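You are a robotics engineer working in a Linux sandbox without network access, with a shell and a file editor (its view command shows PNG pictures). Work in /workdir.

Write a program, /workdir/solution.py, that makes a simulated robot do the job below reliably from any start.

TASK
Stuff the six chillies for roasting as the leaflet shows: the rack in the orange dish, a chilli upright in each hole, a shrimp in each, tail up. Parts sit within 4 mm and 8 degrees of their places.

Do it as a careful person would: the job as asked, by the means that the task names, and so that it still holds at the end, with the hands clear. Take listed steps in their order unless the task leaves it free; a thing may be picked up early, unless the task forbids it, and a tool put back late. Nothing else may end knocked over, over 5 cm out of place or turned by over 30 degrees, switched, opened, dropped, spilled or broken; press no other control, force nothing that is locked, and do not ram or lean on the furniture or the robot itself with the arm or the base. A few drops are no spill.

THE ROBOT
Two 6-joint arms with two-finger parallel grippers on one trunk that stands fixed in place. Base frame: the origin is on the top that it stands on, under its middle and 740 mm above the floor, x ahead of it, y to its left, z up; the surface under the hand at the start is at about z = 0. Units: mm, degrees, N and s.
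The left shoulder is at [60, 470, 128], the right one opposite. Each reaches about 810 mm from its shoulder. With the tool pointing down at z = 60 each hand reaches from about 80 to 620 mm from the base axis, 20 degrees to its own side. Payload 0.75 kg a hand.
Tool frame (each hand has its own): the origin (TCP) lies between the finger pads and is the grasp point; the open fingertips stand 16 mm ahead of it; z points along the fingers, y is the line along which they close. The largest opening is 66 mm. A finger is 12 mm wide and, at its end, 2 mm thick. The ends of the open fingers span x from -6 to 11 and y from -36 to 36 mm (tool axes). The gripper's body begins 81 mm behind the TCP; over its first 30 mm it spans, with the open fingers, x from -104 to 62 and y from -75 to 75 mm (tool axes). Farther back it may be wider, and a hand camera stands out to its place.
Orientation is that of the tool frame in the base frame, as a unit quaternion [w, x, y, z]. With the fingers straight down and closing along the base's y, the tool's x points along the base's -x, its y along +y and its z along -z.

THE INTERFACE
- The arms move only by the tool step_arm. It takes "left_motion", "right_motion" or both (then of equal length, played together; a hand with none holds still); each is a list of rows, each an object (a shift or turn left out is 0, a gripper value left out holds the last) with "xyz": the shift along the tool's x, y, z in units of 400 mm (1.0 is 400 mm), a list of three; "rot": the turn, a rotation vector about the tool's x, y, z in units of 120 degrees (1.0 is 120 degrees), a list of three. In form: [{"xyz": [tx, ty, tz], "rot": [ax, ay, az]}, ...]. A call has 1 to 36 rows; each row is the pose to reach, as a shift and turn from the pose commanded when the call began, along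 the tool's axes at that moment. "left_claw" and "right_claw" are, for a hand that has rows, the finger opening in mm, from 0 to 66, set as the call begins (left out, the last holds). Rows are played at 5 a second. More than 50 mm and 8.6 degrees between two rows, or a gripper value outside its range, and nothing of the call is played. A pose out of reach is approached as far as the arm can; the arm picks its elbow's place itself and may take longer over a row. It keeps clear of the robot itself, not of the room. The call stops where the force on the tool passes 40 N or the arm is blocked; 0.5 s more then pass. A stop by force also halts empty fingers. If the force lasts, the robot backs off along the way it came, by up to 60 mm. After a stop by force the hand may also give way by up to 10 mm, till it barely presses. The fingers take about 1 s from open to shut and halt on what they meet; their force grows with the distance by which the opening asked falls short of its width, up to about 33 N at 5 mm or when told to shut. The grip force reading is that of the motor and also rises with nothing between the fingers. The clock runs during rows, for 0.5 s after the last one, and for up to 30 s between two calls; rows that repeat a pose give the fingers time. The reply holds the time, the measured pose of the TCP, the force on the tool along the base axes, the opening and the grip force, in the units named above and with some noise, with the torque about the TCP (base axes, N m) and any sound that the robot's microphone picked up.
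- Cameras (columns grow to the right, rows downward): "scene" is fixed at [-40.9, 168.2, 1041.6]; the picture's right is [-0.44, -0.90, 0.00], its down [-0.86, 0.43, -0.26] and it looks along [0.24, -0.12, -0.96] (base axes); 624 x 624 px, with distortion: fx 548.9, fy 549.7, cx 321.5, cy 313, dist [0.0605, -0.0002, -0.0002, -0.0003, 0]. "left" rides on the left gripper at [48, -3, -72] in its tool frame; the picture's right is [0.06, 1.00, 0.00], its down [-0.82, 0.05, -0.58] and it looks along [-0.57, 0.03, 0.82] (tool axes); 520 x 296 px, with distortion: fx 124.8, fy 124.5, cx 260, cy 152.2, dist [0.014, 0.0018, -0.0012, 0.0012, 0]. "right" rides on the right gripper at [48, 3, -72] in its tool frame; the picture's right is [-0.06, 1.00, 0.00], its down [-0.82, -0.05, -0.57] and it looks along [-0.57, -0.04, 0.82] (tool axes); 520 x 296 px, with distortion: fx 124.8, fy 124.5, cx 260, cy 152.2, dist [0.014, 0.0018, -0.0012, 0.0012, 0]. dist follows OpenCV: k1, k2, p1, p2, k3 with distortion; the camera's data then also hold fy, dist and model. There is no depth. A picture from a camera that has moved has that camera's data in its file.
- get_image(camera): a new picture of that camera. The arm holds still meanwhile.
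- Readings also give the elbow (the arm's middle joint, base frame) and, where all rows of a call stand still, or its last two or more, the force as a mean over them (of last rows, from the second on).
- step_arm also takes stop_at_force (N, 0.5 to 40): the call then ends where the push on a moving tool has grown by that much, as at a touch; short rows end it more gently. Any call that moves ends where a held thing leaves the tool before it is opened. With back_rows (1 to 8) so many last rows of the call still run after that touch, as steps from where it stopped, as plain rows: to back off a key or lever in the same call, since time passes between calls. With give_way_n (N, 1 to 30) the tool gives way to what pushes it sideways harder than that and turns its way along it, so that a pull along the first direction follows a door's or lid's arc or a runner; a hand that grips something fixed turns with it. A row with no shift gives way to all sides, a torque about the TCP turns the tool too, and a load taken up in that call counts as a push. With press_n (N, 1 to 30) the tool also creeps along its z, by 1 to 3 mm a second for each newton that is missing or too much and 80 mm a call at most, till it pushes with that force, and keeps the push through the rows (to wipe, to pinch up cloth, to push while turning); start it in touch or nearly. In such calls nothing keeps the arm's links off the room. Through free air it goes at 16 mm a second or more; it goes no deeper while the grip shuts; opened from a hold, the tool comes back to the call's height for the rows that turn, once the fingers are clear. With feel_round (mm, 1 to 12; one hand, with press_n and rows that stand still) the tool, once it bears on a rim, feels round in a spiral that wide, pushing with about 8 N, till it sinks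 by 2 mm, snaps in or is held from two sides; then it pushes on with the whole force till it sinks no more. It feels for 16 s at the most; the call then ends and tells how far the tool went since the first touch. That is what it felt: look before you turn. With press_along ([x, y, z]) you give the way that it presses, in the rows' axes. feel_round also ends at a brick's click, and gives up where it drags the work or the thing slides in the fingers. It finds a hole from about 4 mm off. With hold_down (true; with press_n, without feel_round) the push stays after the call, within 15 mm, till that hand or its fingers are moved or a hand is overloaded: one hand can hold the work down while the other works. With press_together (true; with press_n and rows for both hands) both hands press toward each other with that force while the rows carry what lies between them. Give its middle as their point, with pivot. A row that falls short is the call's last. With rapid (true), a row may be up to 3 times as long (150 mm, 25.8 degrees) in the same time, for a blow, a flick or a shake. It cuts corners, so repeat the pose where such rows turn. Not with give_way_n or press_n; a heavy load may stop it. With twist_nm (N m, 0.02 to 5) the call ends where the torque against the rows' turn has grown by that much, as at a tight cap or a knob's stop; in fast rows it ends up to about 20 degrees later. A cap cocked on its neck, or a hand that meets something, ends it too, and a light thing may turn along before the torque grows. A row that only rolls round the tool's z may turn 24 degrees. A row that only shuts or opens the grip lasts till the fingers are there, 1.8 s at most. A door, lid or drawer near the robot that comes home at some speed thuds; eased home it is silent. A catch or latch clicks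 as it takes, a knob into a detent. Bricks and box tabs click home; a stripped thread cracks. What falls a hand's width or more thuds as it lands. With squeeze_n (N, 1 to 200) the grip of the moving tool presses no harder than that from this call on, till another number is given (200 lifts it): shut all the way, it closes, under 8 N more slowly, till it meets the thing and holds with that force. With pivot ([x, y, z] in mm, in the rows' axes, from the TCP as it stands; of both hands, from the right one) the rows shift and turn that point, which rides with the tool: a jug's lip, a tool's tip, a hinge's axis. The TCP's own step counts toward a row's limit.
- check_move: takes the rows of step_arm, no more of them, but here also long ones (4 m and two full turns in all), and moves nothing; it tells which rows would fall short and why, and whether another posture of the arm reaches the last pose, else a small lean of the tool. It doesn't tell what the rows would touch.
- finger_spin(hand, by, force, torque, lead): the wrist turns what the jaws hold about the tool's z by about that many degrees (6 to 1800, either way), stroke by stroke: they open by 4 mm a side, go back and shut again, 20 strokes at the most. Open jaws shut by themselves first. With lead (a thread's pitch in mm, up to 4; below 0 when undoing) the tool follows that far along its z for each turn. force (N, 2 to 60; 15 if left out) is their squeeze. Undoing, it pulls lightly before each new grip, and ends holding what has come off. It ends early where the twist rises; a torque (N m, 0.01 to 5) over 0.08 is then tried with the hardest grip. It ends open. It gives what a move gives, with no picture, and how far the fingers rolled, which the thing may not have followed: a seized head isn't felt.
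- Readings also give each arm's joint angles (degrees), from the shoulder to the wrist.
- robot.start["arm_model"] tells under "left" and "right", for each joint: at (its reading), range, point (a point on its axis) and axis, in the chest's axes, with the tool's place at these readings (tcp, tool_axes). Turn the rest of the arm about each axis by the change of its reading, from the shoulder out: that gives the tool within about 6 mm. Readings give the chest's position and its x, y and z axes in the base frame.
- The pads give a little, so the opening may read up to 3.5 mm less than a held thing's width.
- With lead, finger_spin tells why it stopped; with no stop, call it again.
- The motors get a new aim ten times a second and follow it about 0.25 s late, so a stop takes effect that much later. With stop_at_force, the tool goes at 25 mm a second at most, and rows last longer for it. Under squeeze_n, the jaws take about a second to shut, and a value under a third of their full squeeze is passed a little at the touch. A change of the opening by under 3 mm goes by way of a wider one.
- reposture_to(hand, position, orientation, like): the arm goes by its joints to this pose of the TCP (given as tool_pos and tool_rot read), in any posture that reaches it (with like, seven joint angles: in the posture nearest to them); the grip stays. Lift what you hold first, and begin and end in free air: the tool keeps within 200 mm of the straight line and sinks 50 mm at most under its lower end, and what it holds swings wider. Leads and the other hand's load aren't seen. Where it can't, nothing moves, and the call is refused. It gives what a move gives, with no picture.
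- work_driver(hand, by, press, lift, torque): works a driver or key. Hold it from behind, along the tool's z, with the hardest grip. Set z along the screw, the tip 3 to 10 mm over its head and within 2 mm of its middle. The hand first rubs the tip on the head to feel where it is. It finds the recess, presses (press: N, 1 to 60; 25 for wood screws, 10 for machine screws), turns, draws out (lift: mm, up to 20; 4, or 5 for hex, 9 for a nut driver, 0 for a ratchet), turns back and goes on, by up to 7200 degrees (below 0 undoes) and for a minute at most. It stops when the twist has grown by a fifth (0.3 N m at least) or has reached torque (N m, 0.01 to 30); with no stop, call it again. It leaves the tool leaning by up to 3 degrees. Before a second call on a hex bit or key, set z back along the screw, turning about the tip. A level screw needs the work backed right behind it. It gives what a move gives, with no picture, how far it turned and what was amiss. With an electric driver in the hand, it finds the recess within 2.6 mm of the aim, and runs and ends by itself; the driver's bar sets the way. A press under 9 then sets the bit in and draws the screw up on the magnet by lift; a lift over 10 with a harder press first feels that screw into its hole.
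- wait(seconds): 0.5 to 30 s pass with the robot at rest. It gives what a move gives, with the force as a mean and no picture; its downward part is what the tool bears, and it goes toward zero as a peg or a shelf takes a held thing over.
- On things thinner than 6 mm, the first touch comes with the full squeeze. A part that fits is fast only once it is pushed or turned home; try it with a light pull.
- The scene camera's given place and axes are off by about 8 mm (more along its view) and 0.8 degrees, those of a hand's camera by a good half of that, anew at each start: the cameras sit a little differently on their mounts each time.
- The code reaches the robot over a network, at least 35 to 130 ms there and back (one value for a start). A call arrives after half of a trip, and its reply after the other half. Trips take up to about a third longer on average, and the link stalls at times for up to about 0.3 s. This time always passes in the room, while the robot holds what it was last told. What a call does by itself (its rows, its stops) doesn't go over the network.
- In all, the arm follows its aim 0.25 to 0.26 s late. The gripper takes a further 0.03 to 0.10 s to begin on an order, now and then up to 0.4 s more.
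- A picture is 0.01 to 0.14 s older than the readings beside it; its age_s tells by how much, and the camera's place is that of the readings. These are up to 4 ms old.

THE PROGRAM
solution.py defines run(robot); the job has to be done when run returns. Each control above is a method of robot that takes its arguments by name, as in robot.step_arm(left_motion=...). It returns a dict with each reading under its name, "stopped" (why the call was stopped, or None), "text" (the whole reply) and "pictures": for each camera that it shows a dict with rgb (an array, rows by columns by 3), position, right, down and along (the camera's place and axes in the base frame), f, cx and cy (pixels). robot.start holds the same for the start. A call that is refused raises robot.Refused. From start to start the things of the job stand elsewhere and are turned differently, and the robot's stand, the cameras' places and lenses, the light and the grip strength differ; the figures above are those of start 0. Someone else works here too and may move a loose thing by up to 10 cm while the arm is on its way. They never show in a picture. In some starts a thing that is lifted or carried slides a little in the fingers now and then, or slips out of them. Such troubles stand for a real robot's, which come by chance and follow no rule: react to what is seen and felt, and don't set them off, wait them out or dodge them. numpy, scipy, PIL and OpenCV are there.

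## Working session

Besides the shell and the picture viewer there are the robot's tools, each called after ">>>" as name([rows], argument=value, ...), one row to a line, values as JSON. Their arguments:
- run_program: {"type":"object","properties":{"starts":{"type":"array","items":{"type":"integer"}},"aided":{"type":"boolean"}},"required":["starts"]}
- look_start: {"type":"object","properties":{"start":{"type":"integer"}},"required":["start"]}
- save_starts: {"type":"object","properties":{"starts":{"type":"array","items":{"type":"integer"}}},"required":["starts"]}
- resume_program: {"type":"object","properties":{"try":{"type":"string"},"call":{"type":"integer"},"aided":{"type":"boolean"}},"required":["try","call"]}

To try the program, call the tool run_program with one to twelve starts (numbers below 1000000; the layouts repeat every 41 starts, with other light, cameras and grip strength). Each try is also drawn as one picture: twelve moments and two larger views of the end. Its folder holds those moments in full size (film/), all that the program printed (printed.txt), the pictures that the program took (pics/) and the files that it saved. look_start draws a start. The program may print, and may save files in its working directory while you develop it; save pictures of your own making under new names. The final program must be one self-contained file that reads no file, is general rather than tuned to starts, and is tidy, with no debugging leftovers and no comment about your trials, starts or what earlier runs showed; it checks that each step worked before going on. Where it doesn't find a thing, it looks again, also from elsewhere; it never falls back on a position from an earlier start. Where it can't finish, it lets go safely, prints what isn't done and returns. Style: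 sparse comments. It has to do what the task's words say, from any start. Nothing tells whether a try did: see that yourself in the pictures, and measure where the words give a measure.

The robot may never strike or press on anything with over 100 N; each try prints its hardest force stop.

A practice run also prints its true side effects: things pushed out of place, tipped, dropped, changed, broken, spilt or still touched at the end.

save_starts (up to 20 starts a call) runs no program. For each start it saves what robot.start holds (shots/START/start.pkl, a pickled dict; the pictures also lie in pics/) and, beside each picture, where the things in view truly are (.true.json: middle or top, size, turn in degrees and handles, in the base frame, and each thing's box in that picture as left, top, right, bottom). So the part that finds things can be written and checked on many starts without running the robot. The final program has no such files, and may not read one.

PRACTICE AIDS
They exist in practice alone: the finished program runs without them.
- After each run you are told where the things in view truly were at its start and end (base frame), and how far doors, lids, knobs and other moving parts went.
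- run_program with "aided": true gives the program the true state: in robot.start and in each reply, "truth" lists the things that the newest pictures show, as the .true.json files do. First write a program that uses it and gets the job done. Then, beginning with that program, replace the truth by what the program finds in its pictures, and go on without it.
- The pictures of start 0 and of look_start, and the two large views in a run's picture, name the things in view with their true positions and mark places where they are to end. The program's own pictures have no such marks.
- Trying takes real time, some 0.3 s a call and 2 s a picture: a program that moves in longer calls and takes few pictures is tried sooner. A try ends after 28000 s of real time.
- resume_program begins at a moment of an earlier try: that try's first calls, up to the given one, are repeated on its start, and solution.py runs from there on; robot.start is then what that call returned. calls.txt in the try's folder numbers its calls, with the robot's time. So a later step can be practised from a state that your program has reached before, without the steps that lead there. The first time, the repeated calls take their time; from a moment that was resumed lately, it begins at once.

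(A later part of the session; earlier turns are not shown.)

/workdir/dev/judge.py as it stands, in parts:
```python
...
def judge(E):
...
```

>>> run_program(starts=[110,112,114,116,118,119,120,121])

```text
start 110: the program ran to its end; ended at 2308 s after 1342 calls; force stops 0; side effects: none; picture: runs/044_start110/film.png
truly, at the start (base frame, mm): roasting dish middle [252.0, 14.0, 13.0], turned -98.0 degrees; chilli rack middle [422.0, -20.0, 35.0], turned -87.0 degrees; hollow chilli middle [259.0, 381.0, 21.0], turned -137.0 degrees; whole shrimp middle [237.0, -254.0, 16.0], turned -174.0 degrees; hollow chilli middle [280.0, 267.0, 21.0], turned -151.0 degrees; whole shrimp middle [232.0, -370.0, 16.0], turned 172.0 degrees; hollow chilli middle [332.0, 395.0, 21.0], turned -154.0 degrees; whole shrimp middle [311.0, -258.0, 16.0], turned 169.0 degrees; hollow chilli middle [353.0, 281.0, 21.0], turned -140.0 degrees; whole shrimp middle [306.0, -373.0, 16.0], turned -177.0 degrees; hollow chilli middle [404.0, 409.0, 21.0], turned -138.0 degrees; whole shrimp middle [385.0, -261.0, 16.0], turned -175.0 degrees; hollow chilli middle [426.0, 295.0, 21.0], turned -149.0 degrees; whole shrimp middle [380.0, -377.0, 16.0], turned 174.0 degrees; chilli board middle [342.0, 338.0, 4.0], turned -79.0 degrees; shrimp board middle [308.0, -316.0, 4.0], turned -92.0 degrees
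truly, at the end (base frame, mm): roasting dish middle [252.0, 14.0, 13.0], turned -98.0 degrees; chilli rack middle [253.0, 13.0, 39.0], turned -98.0 degrees; hollow chilli middle [225.0, 18.0, 40.0], turned -62.0 degrees; whole shrimp middle [290.0, -50.0, 72.0], turned -7.0 degrees; hollow chilli middle [233.0, 74.0, 40.0], turned -26.0 degrees; whole shrimp middle [200.0, -35.0, 72.0], turned 174.0 degrees; hollow chilli middle [283.0, 10.0, 40.0], turned -133.0 degrees; whole shrimp middle [209.0, 20.0, 72.0], turned 174.0 degrees; hollow chilli middle [289.0, 66.0, 40.0], turned 154.0 degrees; whole shrimp middle [300.0, 8.0, 71.0], turned -8.0 degrees; hollow chilli middle [218.0, -39.0, 40.0], turned -62.0 degrees; whole shrimp middle [216.0, 75.0, 72.0], turned 173.0 degrees; hollow chilli middle [274.0, -47.0, 40.0], turned -133.0 degrees; whole shrimp middle [305.0, 65.0, 72.0], turned -7.0 degrees; chilli board middle [342.0, 338.0, 4.0], turned -79.0 degrees; shrimp board middle [316.0, -315.0, 4.0], turned -93.0 degrees
All six chillies are stuffed.

start 112: the program ran to its end; ended at 2239 s after 1297 calls; force stops 0; side effects: none; picture: runs/044_start112/film.png
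truly, at the start (base frame, mm): roasting dish middle [210.0, 23.0, 13.0], turned -143.0 degrees; chilli rack middle [428.0, 7.0, 35.0], turned -87.0 degrees; hollow chilli middle [225.0, 393.0, 21.0], turned -155.0 degrees; whole shrimp middle [244.0, -239.0, 16.0], turned -161.0 degrees; hollow chilli middle [209.0, 278.0, 21.0], turned -169.0 degrees; whole shrimp middle [267.0, -353.0, 16.0], turned -175.0 degrees; hollow chilli middle [299.0, 383.0, 21.0], turned -172.0 degrees; whole shrimp middle [317.0, -224.0, 16.0], turned -178.0 degrees; hollow chilli middle [282.0, 268.0, 21.0], turned -158.0 degrees; whole shrimp middle [340.0, -338.0, 16.0], turned -164.0 degrees; hollow chilli middle [372.0, 372.0, 21.0], turned -156.0 degrees; whole shrimp middle [389.0, -210.0, 16.0], turned -162.0 degrees; hollow chilli middle [356.0, 257.0, 21.0], turned -167.0 degrees; whole shrimp middle [413.0, -323.0, 16.0], turned -173.0 degrees; chilli board middle [290.0, 325.0, 4.0], turned -98.0 degrees; shrimp board middle [328.0, -281.0, 4.0], turned -79.0 degrees
truly, at the end (base frame, mm): roasting dish middle [210.0, 23.0, 13.0], turned -143.0 degrees; chilli rack middle [210.0, 23.0, 39.0], turned -143.0 degrees; hollow chilli middle [227.0, 0.0, 40.0], turned -179.0 degrees; whole shrimp middle [190.0, -47.0, 72.0], turned -53.0 degrees; hollow chilli middle [182.0, -34.0, 40.0], turned -143.0 degrees; whole shrimp middle [282.0, 21.0, 72.0], turned -53.0 degrees; hollow chilli middle [273.0, 35.0, 40.0], turned -143.0 degrees; whole shrimp middle [230.0, 94.0, 72.0], turned 127.0 degrees; hollow chilli middle [239.0, 80.0, 40.0], turned 1.0 degrees; whole shrimp middle [238.0, -13.0, 72.0], turned -53.0 degrees; hollow chilli middle [148.0, 11.0, 40.0], turned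 -143.0 degrees; whole shrimp middle [138.0, 24.0, 72.0], turned 129.0 degrees; hollow chilli middle [193.0, 46.0, 40.0], turned -143.0 degrees; whole shrimp middle [183.0, 58.0, 72.0], turned 130.0 degrees; chilli board middle [290.0, 325.0, 4.0], turned -98.0 degrees; shrimp board middle [331.0, -284.0, 4.0], turned -78.0 degrees
Setback: no way to grip the shrimp from above.
All six chillies are stuffed.

start 114: the program ran to its end; ended at 3186 s after 1749 calls; force stops 0; side effects: none; picture: runs/044_start114/film.png
truly, at the start (base frame, mm): roasting dish middle [285.0, 15.0, 13.0], turned -82.0 degrees; chilli rack middle [451.0, 7.0, 35.0], turned -88.0 degrees; hollow chilli middle [196.0, 381.0, 21.0], turned -145.0 degrees; whole shrimp middle [158.0, -233.0, 16.0], turned -167.0 degrees; hollow chilli middle [201.0, 265.0, 21.0], turned -159.0 degrees; whole shrimp middle [168.0, -348.0, 16.0], turned 179.0 degrees; hollow chilli middle [270.0, 385.0, 21.0], turned -162.0 degrees; whole shrimp middle [232.0, -226.0, 16.0], turned 176.0 degrees; hollow chilli middle [275.0, 269.0, 21.0], turned -148.0 degrees; whole shrimp middle [242.0, -342.0, 16.0], turned -170.0 degrees; hollow chilli middle [344.0, 388.0, 21.0], turned -146.0 degrees; whole shrimp middle [306.0, -220.0, 16.0], turned -168.0 degrees; hollow chilli middle [349.0, 272.0, 21.0], turned -157.0 degrees; whole shrimp middle [316.0, -336.0, 16.0], turned -179.0 degrees; shrimp board middle [237.0, -284.0, 4.0], turned -85.0 degrees; chilli board middle [272.0, 327.0, 4.0], turned -87.0 degrees
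truly, at the end (base frame, mm): roasting dish middle [285.0, 15.0, 13.0], turned -82.0 degrees; chilli rack middle [284.0, 14.0, 39.0], turned -81.0 degrees; hollow chilli middle [264.0, -47.0, 40.0], turned -9.0 degrees; whole shrimp middle [231.0, 63.0, 72.0], turned -172.0 degrees; hollow chilli middle [256.0, 10.0, 40.0], turned -9.0 degrees; whole shrimp middle [246.0, -49.0, 71.0], turned -172.0 degrees; hollow chilli middle [321.0, -38.0, 40.0], turned -45.0 degrees; whole shrimp middle [239.0, 8.0, 72.0], turned -172.0 degrees; hollow chilli middle [247.0, 66.0, 40.0], turned -10.0 degrees; whole shrimp middle [328.0, 22.0, 72.0], turned 10.0 degrees; hollow chilli middle [312.0, 18.0, 40.0], turned -46.0 degrees; whole shrimp middle [338.0, -34.0, 72.0], turned 9.0 degrees; hollow chilli middle [303.0, 75.0, 40.0], turned 171.0 degrees; whole shrimp middle [320.0, 77.0, 72.0], turned 9.0 degrees; chilli board middle [272.0, 327.0, 4.0], turned -87.0 degrees; shrimp board middle [231.0, -284.0, 4.0], turned -85.0 degrees
Setback: the rack isn't seen to sit in the middle of the dish.
Setback: the fingers missed the shrimp.
Setback: the fingers missed the shrimp.
Setback: the rack isn't seen to sit in the middle of the dish.
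Setback: the left arm has no clear way.
Setback: the left arm doesn't reach.
All six chillies are stuffed.

start 116: the program ran to its end; ended at 1418 s after 819 calls; force stops 0; side effects: none; picture: runs/044_start116/film.png
truly, at the start (base frame, mm): roasting dish middle [237.0, 116.0, 13.0], turned -86.0 degrees; chilli rack middle [408.0, 120.0, 35.0], turned 79.0 degrees; hollow chilli middle [278.0, 469.0, 21.0], turned -152.0 degrees; whole shrimp middle [151.0, -170.0, 16.0], turned -149.0 degrees; hollow chilli middle [269.0, 354.0, 21.0], turned -166.0 degrees; whole shrimp middle [196.0, -277.0, 16.0], turned -163.0 degrees; hollow chilli middle [352.0, 463.0, 21.0], turned -169.0 degrees; whole shrimp middle [220.0, -141.0, 16.0], turned -166.0 degrees; hollow chilli middle [343.0, 348.0, 21.0], turned -155.0 degrees; whole shrimp middle [264.0, -248.0, 16.0], turned -152.0 degrees; hollow chilli middle [426.0, 457.0, 21.0], turned -153.0 degrees; whole shrimp middle [288.0, -113.0, 16.0], turned -150.0 degrees; hollow chilli middle [416.0, 342.0, 21.0], turned -164.0 degrees; whole shrimp middle [333.0, -220.0, 16.0], turned -161.0 degrees; shrimp board middle [242.0, -195.0, 4.0], turned -67.0 degrees; chilli board middle [347.0, 405.0, 4.0], turned -95.0 degrees
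truly, at the end (base frame, mm): roasting dish middle [237.0, 116.0, 13.0], turned -86.0 degrees; chilli rack middle [236.0, 117.0, 39.0], turned 94.0 degrees; hollow chilli middle [260.0, 176.0, 40.0], turned 166.0 degrees; whole shrimp middle [186.0, 173.0, 72.0], turned -175.0 degrees; hollow chilli middle [269.0, 62.0, 40.0], turned -122.0 degrees; whole shrimp middle [276.0, 178.0, 72.0], turned 5.0 degrees; hollow chilli middle [212.0, 58.0, 40.0], turned -50.0 degrees; whole shrimp middle [288.0, 63.0, 71.0], turned 4.0 degrees; hollow chilli middle [265.0, 119.0, 40.0], turned -122.0 degrees; whole shrimp middle [281.0, 119.0, 72.0], turned 3.0 degrees; hollow chilli middle [203.0, 172.0, 40.0], turned -13.0 degrees; whole shrimp middle [191.0, 115.0, 72.0], turned -176.0 degrees; hollow chilli middle [208.0, 115.0, 40.0], turned -14.0 degrees; whole shrimp middle [196.0, 58.0, 72.0], turned -175.0 degrees; chilli board middle [347.0, 406.0, 4.0], turned -95.0 degrees; shrimp board middle [241.0, -195.0, 4.0], turned -67.0 degrees
All six chillies are stuffed.

start 118: the program ran to its end; ended at 1684 s after 1009 calls; force stops 0; side effects: none; picture: runs/044_start118/film.png
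truly, at the start (base frame, mm): roasting dish middle [271.0, 129.0, 13.0], turned -97.0 degrees; chilli rack middle [443.0, 119.0, 35.0], turned -83.0 degrees; hollow chilli middle [198.0, 489.0, 21.0], turned -153.0 degrees; whole shrimp middle [117.0, -134.0, 16.0], turned -164.0 degrees; hollow chilli middle [186.0, 373.0, 21.0], turned -167.0 degrees; whole shrimp middle [133.0, -249.0, 16.0], turned -178.0 degrees; hollow chilli middle [271.0, 481.0, 21.0], turned -170.0 degrees; whole shrimp middle [190.0, -124.0, 16.0], turned 179.0 degrees; hollow chilli middle [260.0, 366.0, 21.0], turned -156.0 degrees; whole shrimp middle [207.0, -239.0, 16.0], turned -167.0 degrees; hollow chilli middle [345.0, 474.0, 21.0], turned -154.0 degrees; whole shrimp middle [264.0, -114.0, 16.0], turned -165.0 degrees; hollow chilli middle [334.0, 359.0, 21.0], turned -165.0 degrees; whole shrimp middle [280.0, -228.0, 16.0], turned -176.0 degrees; shrimp board middle [199.0, -181.0, 4.0], turned -82.0 degrees; chilli board middle [266.0, 424.0, 4.0], turned -96.0 degrees
truly, at the end (base frame, mm): roasting dish middle [271.0, 129.0, 13.0], turned -97.0 degrees; chilli rack middle [271.0, 129.0, 39.0], turned -97.0 degrees; hollow chilli middle [250.0, 190.0, 40.0], turned 47.0 degrees; whole shrimp middle [234.0, 191.0, 72.0], turned 174.0 degrees; hollow chilli middle [292.0, 69.0, 40.0], turned -133.0 degrees; whole shrimp middle [226.0, 136.0, 72.0], turned 172.0 degrees; hollow chilli middle [300.0, 125.0, 40.0], turned -133.0 degrees; whole shrimp middle [217.0, 81.0, 71.0], turned 173.0 degrees; hollow chilli middle [243.0, 133.0, 40.0], turned -26.0 degrees; whole shrimp middle [316.0, 121.0, 71.0], turned -8.0 degrees; hollow chilli middle [306.0, 182.0, 40.0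], turned 154.0 degrees; whole shrimp middle [307.0, 67.0, 72.0], turned -8.0 degrees; hollow chilli middle [235.0, 77.0, 40.0], turned -26.0 degrees; whole shrimp middle [323.0, 181.0, 72.0], turned -6.0 degrees; chilli board middle [266.0, 424.0, 4.0], turned -96.0 degrees; shrimp board middle [199.0, -182.0, 4.0], turned -82.0 degrees
Setback: the rack left the fingers.
All six chillies are stuffed.

start 119: the program ran to its end; ended at 1621 s after 927 calls; force stops 0; side effects: none; picture: runs/044_start119/film.png
truly, at the start (base frame, mm): roasting dish middle [289.0, 135.0, 13.0], turned -91.0 degrees; chilli rack middle [450.0, 110.0, 35.0], turned -88.0 degrees; hollow chilli middle [201.0, 467.0, 21.0], turned -148.0 degrees; whole shrimp middle [145.0, -165.0, 16.0], turned -153.0 degrees; hollow chilli middle [200.0, 351.0, 21.0], turned -162.0 degrees; whole shrimp middle [183.0, -274.0, 16.0], turned -167.0 degrees; hollow chilli middle [275.0, 466.0, 21.0], turned -165.0 degrees; whole shrimp middle [215.0, -140.0, 16.0], turned -170.0 degrees; hollow chilli middle [274.0, 350.0, 21.0], turned -151.0 degrees; whole shrimp middle [253.0, -250.0, 16.0], turned -156.0 degrees; hollow chilli middle [349.0, 466.0, 21.0], turned -149.0 degrees; whole shrimp middle [284.0, -116.0, 16.0], turned -154.0 degrees; hollow chilli middle [348.0, 350.0, 21.0], turned -160.0 degrees; whole shrimp middle [323.0, -225.0, 16.0], turned -165.0 degrees; shrimp board middle [234.0, -195.0, 4.0], turned -71.0 degrees; chilli board middle [275.0, 408.0, 4.0], turned -90.0 degrees
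truly, at the end (base frame, mm): roasting dish middle [289.0, 135.0, 13.0], turned -91.0 degrees; chilli rack middle [288.0, 135.0, 39.0], turned -91.0 degrees; hollow chilli middle [261.0, 193.0, 40.0], turned 53.0 degrees; whole shrimp middle [331.0, 76.0, 72.0], turned -2.0 degrees; hollow chilli middle [315.0, 78.0, 40.0], turned -127.0 degrees; whole shrimp middle [337.0, 193.0, 71.0], turned 0.0 degrees; hollow chilli middle [317.0, 135.0, 40.0], turned -127.0 degrees; whole shrimp middle [245.0, 192.0, 72.0], turned -180.0 degrees; hollow chilli middle [260.0, 136.0, 40.0], turned -19.0 degrees; whole shrimp middle [336.0, 136.0, 71.0], turned 0.0 degrees; hollow chilli middle [319.0, 192.0, 40.0], turned 161.0 degrees; whole shrimp middle [240.0, 76.0, 71.0], turned -178.0 degrees; hollow chilli middle [257.0, 78.0, 40.0], turned -19.0 degrees; whole shrimp middle [244.0, 135.0, 72.0], turned -180.0 degrees; chilli board middle [275.0, 408.0, 4.0], turned -90.0 degrees; shrimp board middle [238.0, -191.0, 4.0], turned -72.0 degrees
Setback: the rack isn't where it was.
All six chillies are stuffed.

start 120: the program ran to its end; ended at 7958 s after 3846 calls; force stops 0; side effects: none; picture: runs/044_start120/film.png
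truly, at the start (base frame, mm): roasting dish middle [202.0, 121.0, 13.0], turned -118.0 degrees; chilli rack middle [393.0, 110.0, 35.0], turned -91.0 degrees; hollow chilli middle [233.0, 482.0, 21.0], turned -149.0 degrees; whole shrimp middle [134.0, -180.0, 16.0], turned -154.0 degrees; hollow chilli middle [231.0, 366.0, 21.0], turned -163.0 degrees; whole shrimp middle [170.0, -291.0, 16.0], turned -168.0 degrees; hollow chilli middle [307.0, 481.0, 21.0], turned -166.0 degrees; whole shrimp middle [205.0, -158.0, 16.0], turned -171.0 degrees; hollow chilli middle [305.0, 365.0, 21.0], turned -152.0 degrees; whole shrimp middle [240.0, -268.0, 16.0], turned -157.0 degrees; hollow chilli middle [381.0, 479.0, 21.0], turned -150.0 degrees; whole shrimp middle [275.0, -135.0, 16.0], turned -155.0 degrees; hollow chilli middle [379.0, 363.0, 21.0], turned -161.0 degrees; whole shrimp middle [311.0, -245.0, 16.0], turned -166.0 degrees; chilli board middle [306.0, 423.0, 4.0], turned -91.0 degrees; shrimp board middle [223.0, -213.0, 4.0], turned -72.0 degrees
truly, at the end (base frame, mm): roasting dish middle [202.0, 122.0, 13.0], turned -118.0 degrees; chilli rack middle [201.0, 122.0, 39.0], turned -118.0 degrees; hollow chilli middle [200.0, 58.0, 40.0], turned -154.0 degrees; whole shrimp middle [240.0, 102.0, 72.0], turned -27.0 degrees; hollow chilli middle [176.0, 136.0, 40.0], turned -46.0 degrees; whole shrimp middle [135.0, 91.0, 72.0], turned 152.0 degrees; hollow chilli middle [253.0, 159.0, 40.0], turned -118.0 degrees; whole shrimp middle [162.0, 144.0, 72.0], turned 151.0 degrees; hollow chilli middle [226.0, 109.0, 40.0], turned -155.0 degrees; whole shrimp middle [268.0, 153.0, 72.0], turned -27.0 degrees; hollow chilli middle [203.0, 187.0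, 40.0], turned 68.0 degrees; whole shrimp middle [215.0, 48.0, 71.0], turned -29.0 degrees; hollow chilli middle [149.0, 85.0, 40.0], turned -46.0 degrees; whole shrimp middle [182.0, 92.0, 54.0], turned -85.0 degrees; chilli board middle [306.0, 423.0, 4.0], turned -91.0 degrees; shrimp board middle [220.0, -216.0, 4.0], turned -72.0 degrees
 isn't where it was.
Setback: a shrimp isn't where it was.
Setback: a shrimp isn't where it was.
Setback: a shrimp isn't where it was.
Setback: a shrimp isn't where it was.
Setback: a shrimp isn't where it was.
Setback: a shrimp isn't where it was.
Setback: a shrimp isn't where it was.
Setback: a shrimp isn't where it was.
Setback: a shrimp isn't where it was.
Setback: a shrimp isn't where it was.
Setback: a shrimp isn't where it was.
Setback: a shrimp isn't where it was.
Setback: a shrimp isn't where it was.
Setback: a shrimp isn't where it was.
Setback: a shrimp isn't where it was.
Setback: a shrimp isn't where it was.
Setback: a shrimp isn't where it was.
Setback: a shrimp isn't where it was.
Setback: a shrimp isn't where it was.
Setback: the shrimp left the fingers.
Setback: the shrimp doesn't stand in its place.
Setback: no shrimp is left to fetch.
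Setback: no shrimp is left to fetch.
Setback: no way to pick up a shrimp.
Setback: no way to pick up a shrimp.
Setback: no way to pick up a shrimp.
Setback: no way to pick up a shrimp.
Setback: no way to pick up a shrimp.
Setback: no way to pick up a shrimp.
Setback: no way to pick up a shrimp.
Setback: no way to pick up a shrimp.
Setback: no way to pick up a shrimp.
Setback: no way to pick up a shrimp.
Setback: no way to pick up a shrimp.
Setback: no way to pick up a shrimp.
Setback: no way to pick up a shrimp.
Setback: no way to pick up a shrimp.
Setback: no way to pick up a shrimp.
Setback: no way to pick up a shrimp.
Setback: no way to pick up a shrimp.
Setback: no way to pick up a shrimp.
Setback: no way to pick up a shrimp.
Setback: no way to pick up a shrimp.
Setback: no way to pick up a shrimp.
Setback: no way to pick up a shrimp.
Setback: no way to pick up a shrimp.
Setback: no way to pick up a shrimp.
Setback: no way to pick up a shrimp.
Setback: no way to pick up a shrimp.
Setback: no way to pick up a shrimp.
Setback: no way to pick up a shrimp.
Setback: no way to pick up a shrimp.
Setback: no way to pick up a shrimp.
Setback: no way to pick up a shrimp.
Setback: no way to pick up a shrimp.
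Setback: no way to pick up a shrimp.
Setback: no way to pick up a shrimp.
Setback: no way to pick up a shrimp.
Setback: no way to pick up a shrimp.
Setback: no way to pick up a shrimp.
Setback: no way to pick up a shrimp.
Setback: no way to pick up a shrimp.
Setback: no way to pick up a shrimp.
Setback: no way to pick up a shrimp.
Setback: no way to pick up a shrimp.
Not done: the shrimp of hole 4 is missing.

start 121: the program ran to its end; ended at 2222 s after 1308 calls; force stops 0; side effects: none; picture: runs/044_start121/film.png
truly, at the start (base frame, mm): roasting dish middle [234.0, 30.0, 13.0], turned -81.0 degrees; chilli rack middle [432.0, 55.0, 35.0], turned -83.0 degrees; hollow chilli middle [288.0, 417.0, 21.0], turned -170.0 degrees; whole shrimp middle [249.0, -264.0, 16.0], turned -149.0 degrees; hollow chilli middle [243.0, 311.0, 21.0], turned 176.0 degrees; whole shrimp middle [295.0, -371.0, 16.0], turned -163.0 degrees; hollow chilli middle [357.0, 389.0, 21.0], turned 173.0 degrees; whole shrimp middle [317.0, -235.0, 16.0], turned -166.0 degrees; hollow chilli middle [312.0, 282.0, 21.0], turned -173.0 degrees; whole shrimp middle [363.0, -341.0, 16.0], turned -152.0 degrees; hollow chilli middle [425.0, 360.0, 21.0], turned -171.0 degrees; whole shrimp middle [385.0, -206.0, 16.0], turned -150.0 degrees; hollow chilli middle [380.0, 253.0, 21.0], turned 178.0 degrees; whole shrimp middle [431.0, -312.0, 16.0], turned -161.0 degrees; chilli board middle [334.0, 335.0, 4.0], turned -113.0 degrees; shrimp board middle [340.0, -288.0, 4.0], turned -67.0 degrees
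truly, at the end (base frame, mm): roasting dish middle [234.0, 30.0, 13.0], turned -81.0 degrees; chilli rack middle [234.0, 30.0, 39.0], turned -81.0 degrees; hollow chilli middle [254.0, 91.0, 40.0], turned 171.0 degrees; whole shrimp middle [180.0, 80.0, 72.0], turned -172.0 degrees; hollow chilli middle [271.0, -22.0, 40.0], turned -45.0 degrees; whole shrimp middle [271.0, 96.0, 71.0], turned 10.0 degrees; hollow chilli middle [206.0, 25.0, 40.0], turned -45.0 degrees; whole shrimp middle [279.0, 36.0, 72.0], turned 9.0 degrees; hollow chilli middle [262.0, 34.0, 40.0], turned -45.0 degrees; whole shrimp middle [287.0, -20.0, 72.0], turned 10.0 degrees; hollow chilli middle [214.0, -30.0, 40.0], turned -45.0 degrees; whole shrimp middle [190.0, 23.0, 72.0], turned -170.0 degrees; hollow chilli middle [197.0, 82.0, 40.0], turned -117.0 degrees; whole shrimp middle [197.0, -31.0, 71.0], turned -170.0 degrees; chilli board middle [334.0, 335.0, 4.0], turned -113.0 degrees; shrimp board middle [340.0, -288.0, 4.0], turned -67.0 degrees
All six chillies are stuffed.
```

```bash
cd /workdir; cat > /tmp/j44.py <<'EOF'
import sys
sys.path.insert(0,'/workdir/dev')
from judge import judge
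E={
110:((252,14,-98),(253,13,-98),[(225,18),(233,74),(283,10),(289,66),(218,-39),(274,-47)],[(290,-50,72,-7),(200,-35,72,174),(209,20,72,174),(300,8,71,-8),(216,75,72,173),(305,65,72,-7)]),
112:((210,23,-143),(210,23,-143),[(227,0),(182,-34),(273,35),(239,80),(148,11),(193,46)],[(190,-47,72,-53),(282,21,72,-53),(230,94,72,127),(238,-13,72,-53),(138,24,72,129),(183,58,72,130)]),
114:((285,15,-82),(284,14,-81),[(264,-47),(256,10),(321,-38),(247,66),(312,18),(303,75)],[(231,63,72,-172),(246,-49,71,-172),(239,8,72,-172),(328,22,72,10),(338,-34,72,9),(320,77,72,9)]),
116:((237,116,-86),(236,117,94),[(260,176),(269,62),(212,58),(265,119),(203,172),(208,115)],[(186,173,72,-175),(276,178,72,5),(288,63,71,4),(281,119,72,3),(191,115,72,-176),(196,58,72,-175)]),
118:((271,129,-97),(271,129,-97),[(250,190),(292,69),(300,125),(243,133),(306,182),(235,77)],[(234,191,72,174),(226,136,72,172),(217,81,71,173),(316,121,71,-8),(307,67,72,-8),(323,181,72,-6)]),
119:((289,135,-91),(288,135,-91),[(261,193),(315,78),(317,135),(260,136),(319,192),(257,78)],[(331,76,72,-2),(337,193,71,0),(245,192,72,-180),(336,136,71,0),(240,76,71,-178),(244,135,72,-180)]),
120:((202,122,-118),(201,122,-118),[(200,58),(176,136),(253,159),(226,109),(203,187),(149,85)],[(240,102,72,-27),(135,91,72,152),(162,144,72,151),(268,153,72,-27),(215,48,71,-29),(182,92,54,-85)]),
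121:((234,30,-81),(234,30,-81),[(254,91),(271,-22),(206,25),(262,34),(214,-30),(197,82)],[(180,80,72,-172),(271,96,71,10),(279,36,72,9),(287,-20,72,10),(190,23,72,-170),(197,-31,71,-170)]),
}
judge(E)
EOF
timeout 30 python3 /tmp/j44.py; cat dev/judge.py | head -40; uniq -c runs/044_start120/printed.txt | head -30; cmp solution.py /tmp/solution_044.py && echo same
```

```text
110 rack 1.6 | -3.0,-0.9,z72 s 1 =3.5  | -0.2,-0.7,z71 s-0 =1.2  | -2.3, 1.1,z72 s 1 =3.1  | -1.5, 1.2,z72 s 1 =2.6  | -2.0,-0.4,z72 s 2 =2.6  | -0.5,-1.7,z72 s 2 =2.4 
112 rack 0.3 | -2.2, 1.0,z72 s-0 =2.9  | -1.6,-0.4,z72 s-0 =2.3  | -3.4, 1.4,z72 s-0 =4.0X | -2.2,-1.5,z72 s-0 =3.2  | -2.6, 0.7,z72 s 3 =3.2  | -2.6, 0.1,z72 s 2 =3.1 
114 rack 1.5 | -1.6, 0.3,z72 s 0 =2.4  | -2.2,-1.1,z72 s 1 =3.0  | -0.9,-1.3,z72 s 0 =2.3  | -2.3, 0.5,z72 s-1 =2.9  | -1.8,-1.0,z72 s-1 =2.6  |  0.1,-0.6,z71 s-1 =1.1 
116 rack 1.3 | -2.7,-0.8,z72 s 1 =3.3  | -2.1, 1.4,z72 s-1 =3.0  |  0.6, 0.8,z71 s-0 =1.3  | -1.2,-2.6,z72 s 1 =3.3  | -1.8,-1.4,z72 s-0 =2.9  | -2.5,-1.2,z72 s 1 =3.3 
118 rack 0.3 | -2.1,-1.0,z72 s 1 =2.9  | -1.3, 2.4,z71 s-1 =2.9  | -3.3, 0.1,z72 s-1 =3.7  | -2.3, 0.6,z72 s 1 =2.9  | -1.5,-0.8,z72 s-1 =2.4  |  0.3,-2.1,z71 s 0 =2.3 
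119 rack 0.9 |  0.3,-2.0,z71 s 2 =2.2  |  0.8,-2.0,z71 s 2 =2.3  | -2.6, 1.1,z72 s-0 =3.3  | -2.4, 1.5,z72 s 2 =3.2  | -2.9, 1.5,z72 s 2 =3.7  | -0.5, 3.6,z71 s 4 =3.7 
import numpy as np
E={
40:((217,9,14),(216,10,-166),[(222,-19),(167,-31),(278,-5),(264,51),(154,24),(209,37)],[(171,-47,72,-76),(151,40,72,103),(259,67,72,104),(282,-23,71,-77),(206,54,72,104),(225,-37,71,-76)]),
83:((212,68,67),(211,68,-114),[(162,28),(215,4),(260,109),(237,57),(185,80),(208,132)],[(231,-5,71,-24),(147,35,72,153),(170,84,72,157),(251,49,72,-23),(193,139,72,156),(276,105,72,-21)]),
86:((262,23,-102),(262,22,-102),[(290,16),(246,84),(278,-39),(235,28),(222,-27),(302,72)],[(227,90,69,167),(319,69,72,-12),(293,-43,72,-12),(305,14,72,-13),(207,-22,72,167),(220,32,72,168)]),
89:((302,-42,91),(303,-42,-90),[(273,16),(274,-42),(331,-99),(275,-99),(331,15),(331,-42)],[(347,-98,72,1),(347,-41,72,0),(258,-98,72,179),(256,-40,72,179),(255,19,71,178),(347,16,72,1)]),
92:((178,-76,-98),(180,-77,-99),[(208,-81),(143,-129),(199,-138),(217,-25),(161,-17),(152,-73)],[(214,-141,72,-11),(233,-27,72,-8),(224,-83,72,-9),(145,-14,72,172),(126,-128,72,171),(135,-71,72,172)]),
95:((188,21,-99),(188,21,-100),[(216,17),(207,-40),(160,26),(150,-29),(170,82),(226,73)],[(223,-44,72,-9),(132,-26,71,171),(144,30,72,171),(233,15,72,-10),(153,84,72,171),(242,71,72,-9)]),
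98:((245,36,-94),(246,33,-94),[(278,88),(217,35),(270,-26),(213,-21),(221,93),(274,31)],[(285,-29,72,-5),(201,35,72,178),(205,96,72,174),(290,29,72,-7),(198,-19,72,175),(295,88,72,-4)]),
101:((284,31,-96),(285,30,-97),[(314,26),(307,-31),(256,32),(264,90),(250,-23),(320,83)],[(248,91,72,173),(234,-21,72,173),(238,35,71,173),(337,81,72,-9),(323,-34,72,-7),(330,25,72,-8)]),
104:((233,-78,-13),(235,-78,-13),[(297,-63),(228,-106),(241,-51),(284,-119),(173,-94),(186,-37)],[(170,-111,71,-102),(301,-46,72,77),(281,-135,72,-101),(245,-35,72,77),(222,-122,72,-105),(192,-21,71,75)]),
107:((279,-83,-83),(278,-84,-82),[(314,-137),(299,-24),(306,-80),(242,-31),(250,-88),(258,-144)],[(330,-136,72,7),(315,-20,72,8),(225,-33,71,-173),(322,-79,72,7),(233,-89,72,-172),(242,-147,72,-172)]),
}
def judge(E):
  for k,(dish,rack,C,S) in E.items():
    C=np.array(C,float); c=(C.sum(0)+rack[:2])/7; a=np.radians(rack[2]); X=np.array([np.cos(a),np.sin(a)]); X*=np.sign(-X[1]); Y=np.array([-X[1],X[0]])
    l=np.c_[(C-c)@X,(C-c)@Y]; n=np.c_[np.round(l[:,0]/57)*57,np.sign(l[:,1])*28.3]; da=np.sum(n[:,0]*l[:,1]-n[:,1]*l[:,0])/(np.sum(n**2)+3500)
    X,Y=X+da*Y,Y-da*X; o={}
    for x,y,z,w in S:
        d=np.array([x,y])-c; u,v=d@X,d@Y; s=np.sign(v); col=int(np.round(u/57)); out=abs(v)-47; sd=u-57*col; dz={72:1.7}.get(z,z-70.1)
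        spin=(w-np.degrees(np.arctan2(*(s*Y)[::-1]))+180)%360-180; r=np.linalg.norm([out,sd,dz])
        o[col+1+3*(s<0)]=f'{out:4.1f},{sd:4.1f},z{z} s{spin:2.0f} ={r:.1f}'+('X' if r>4 else ' ')
    print(f'{k:3d} rack {np.linalg.norm(c-dish[:2]):.1f} |',' | '.join(o[h] for h in range(6)))
if __name__=='__main__': judge(E)
      1 Setback: the rack isn't where it was.
     20 Setback: a shrimp isn't where it was.
      1 Setback: the shrimp left the fingers.
      1 Setback: the shrimp doesn't stand in its place.
      2 Setback: no shrimp is left to fetch.
     42 Setback: no way to pick up a shrimp.
      1 Not done: the shrimp of hole 4 is missing.
sameTraceback (most recent call last):
  File "/tmp/j44.py", line 14, in <module>
    judge(E)
    ~~~~~^^^
  File "/workdir/dev/judge.py", line 23, in judge
    print(f'{k:3d} rack {np.linalg.norm(c-dish[:2]):.1f} |',' | '.join(o[h] for h in range(6)))
                                                            ~~~~~~~~~~^^^^^^^^^^^^^^^^^^^^^^^^
  File "/workdir/dev/judge.py", line 23, in <genexpr>
    print(f'{k:3d} rack {np.linalg.norm(c-dish[:2]):.1f} |',' | '.join(o[h] for h in range(6)))
                                                                       ~^^^
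KeyError: 3
```

View /workdir/runs/044_start120/film.png

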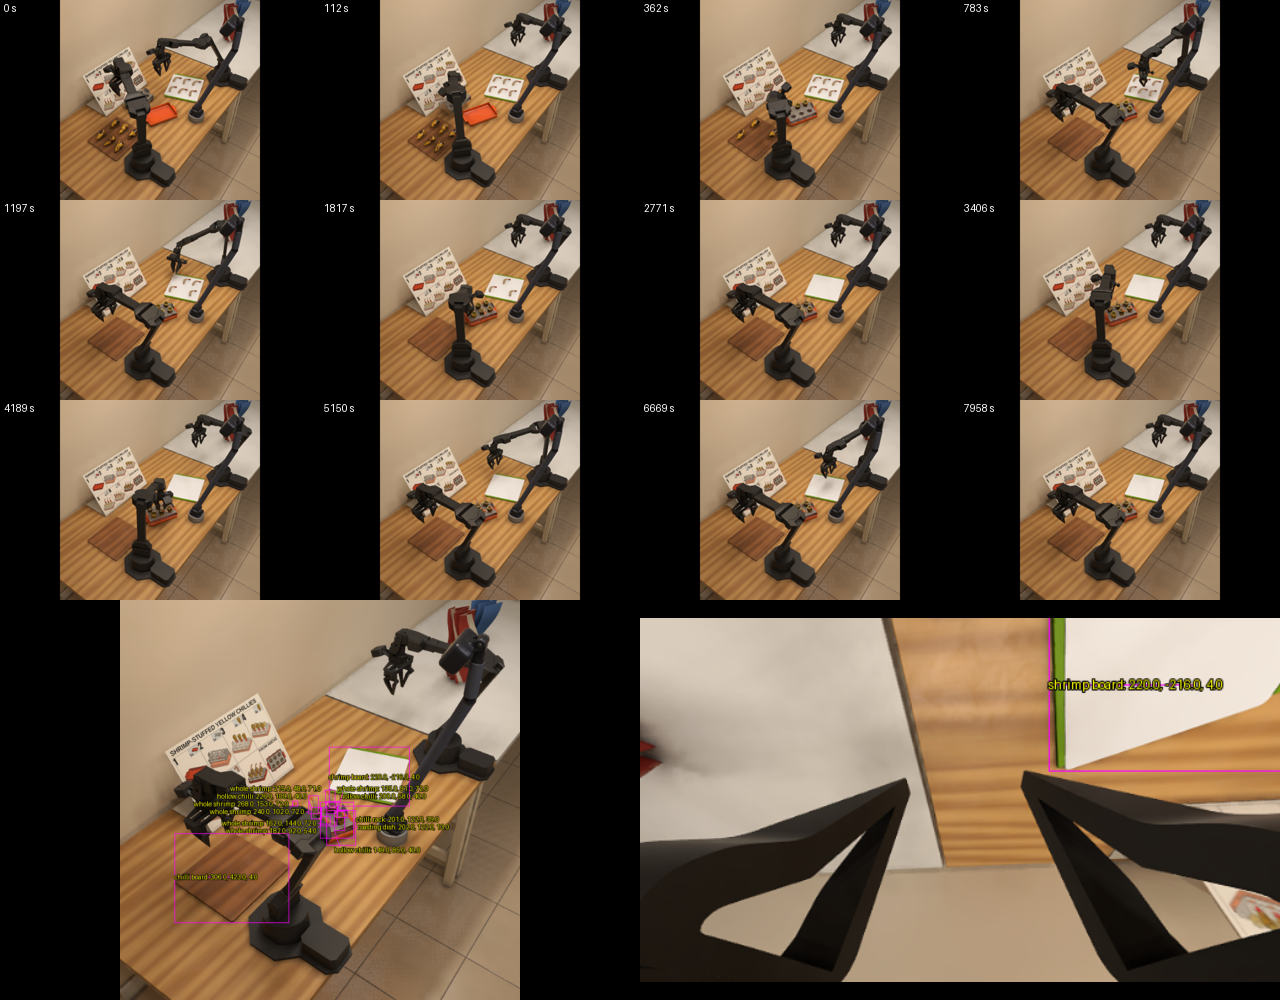

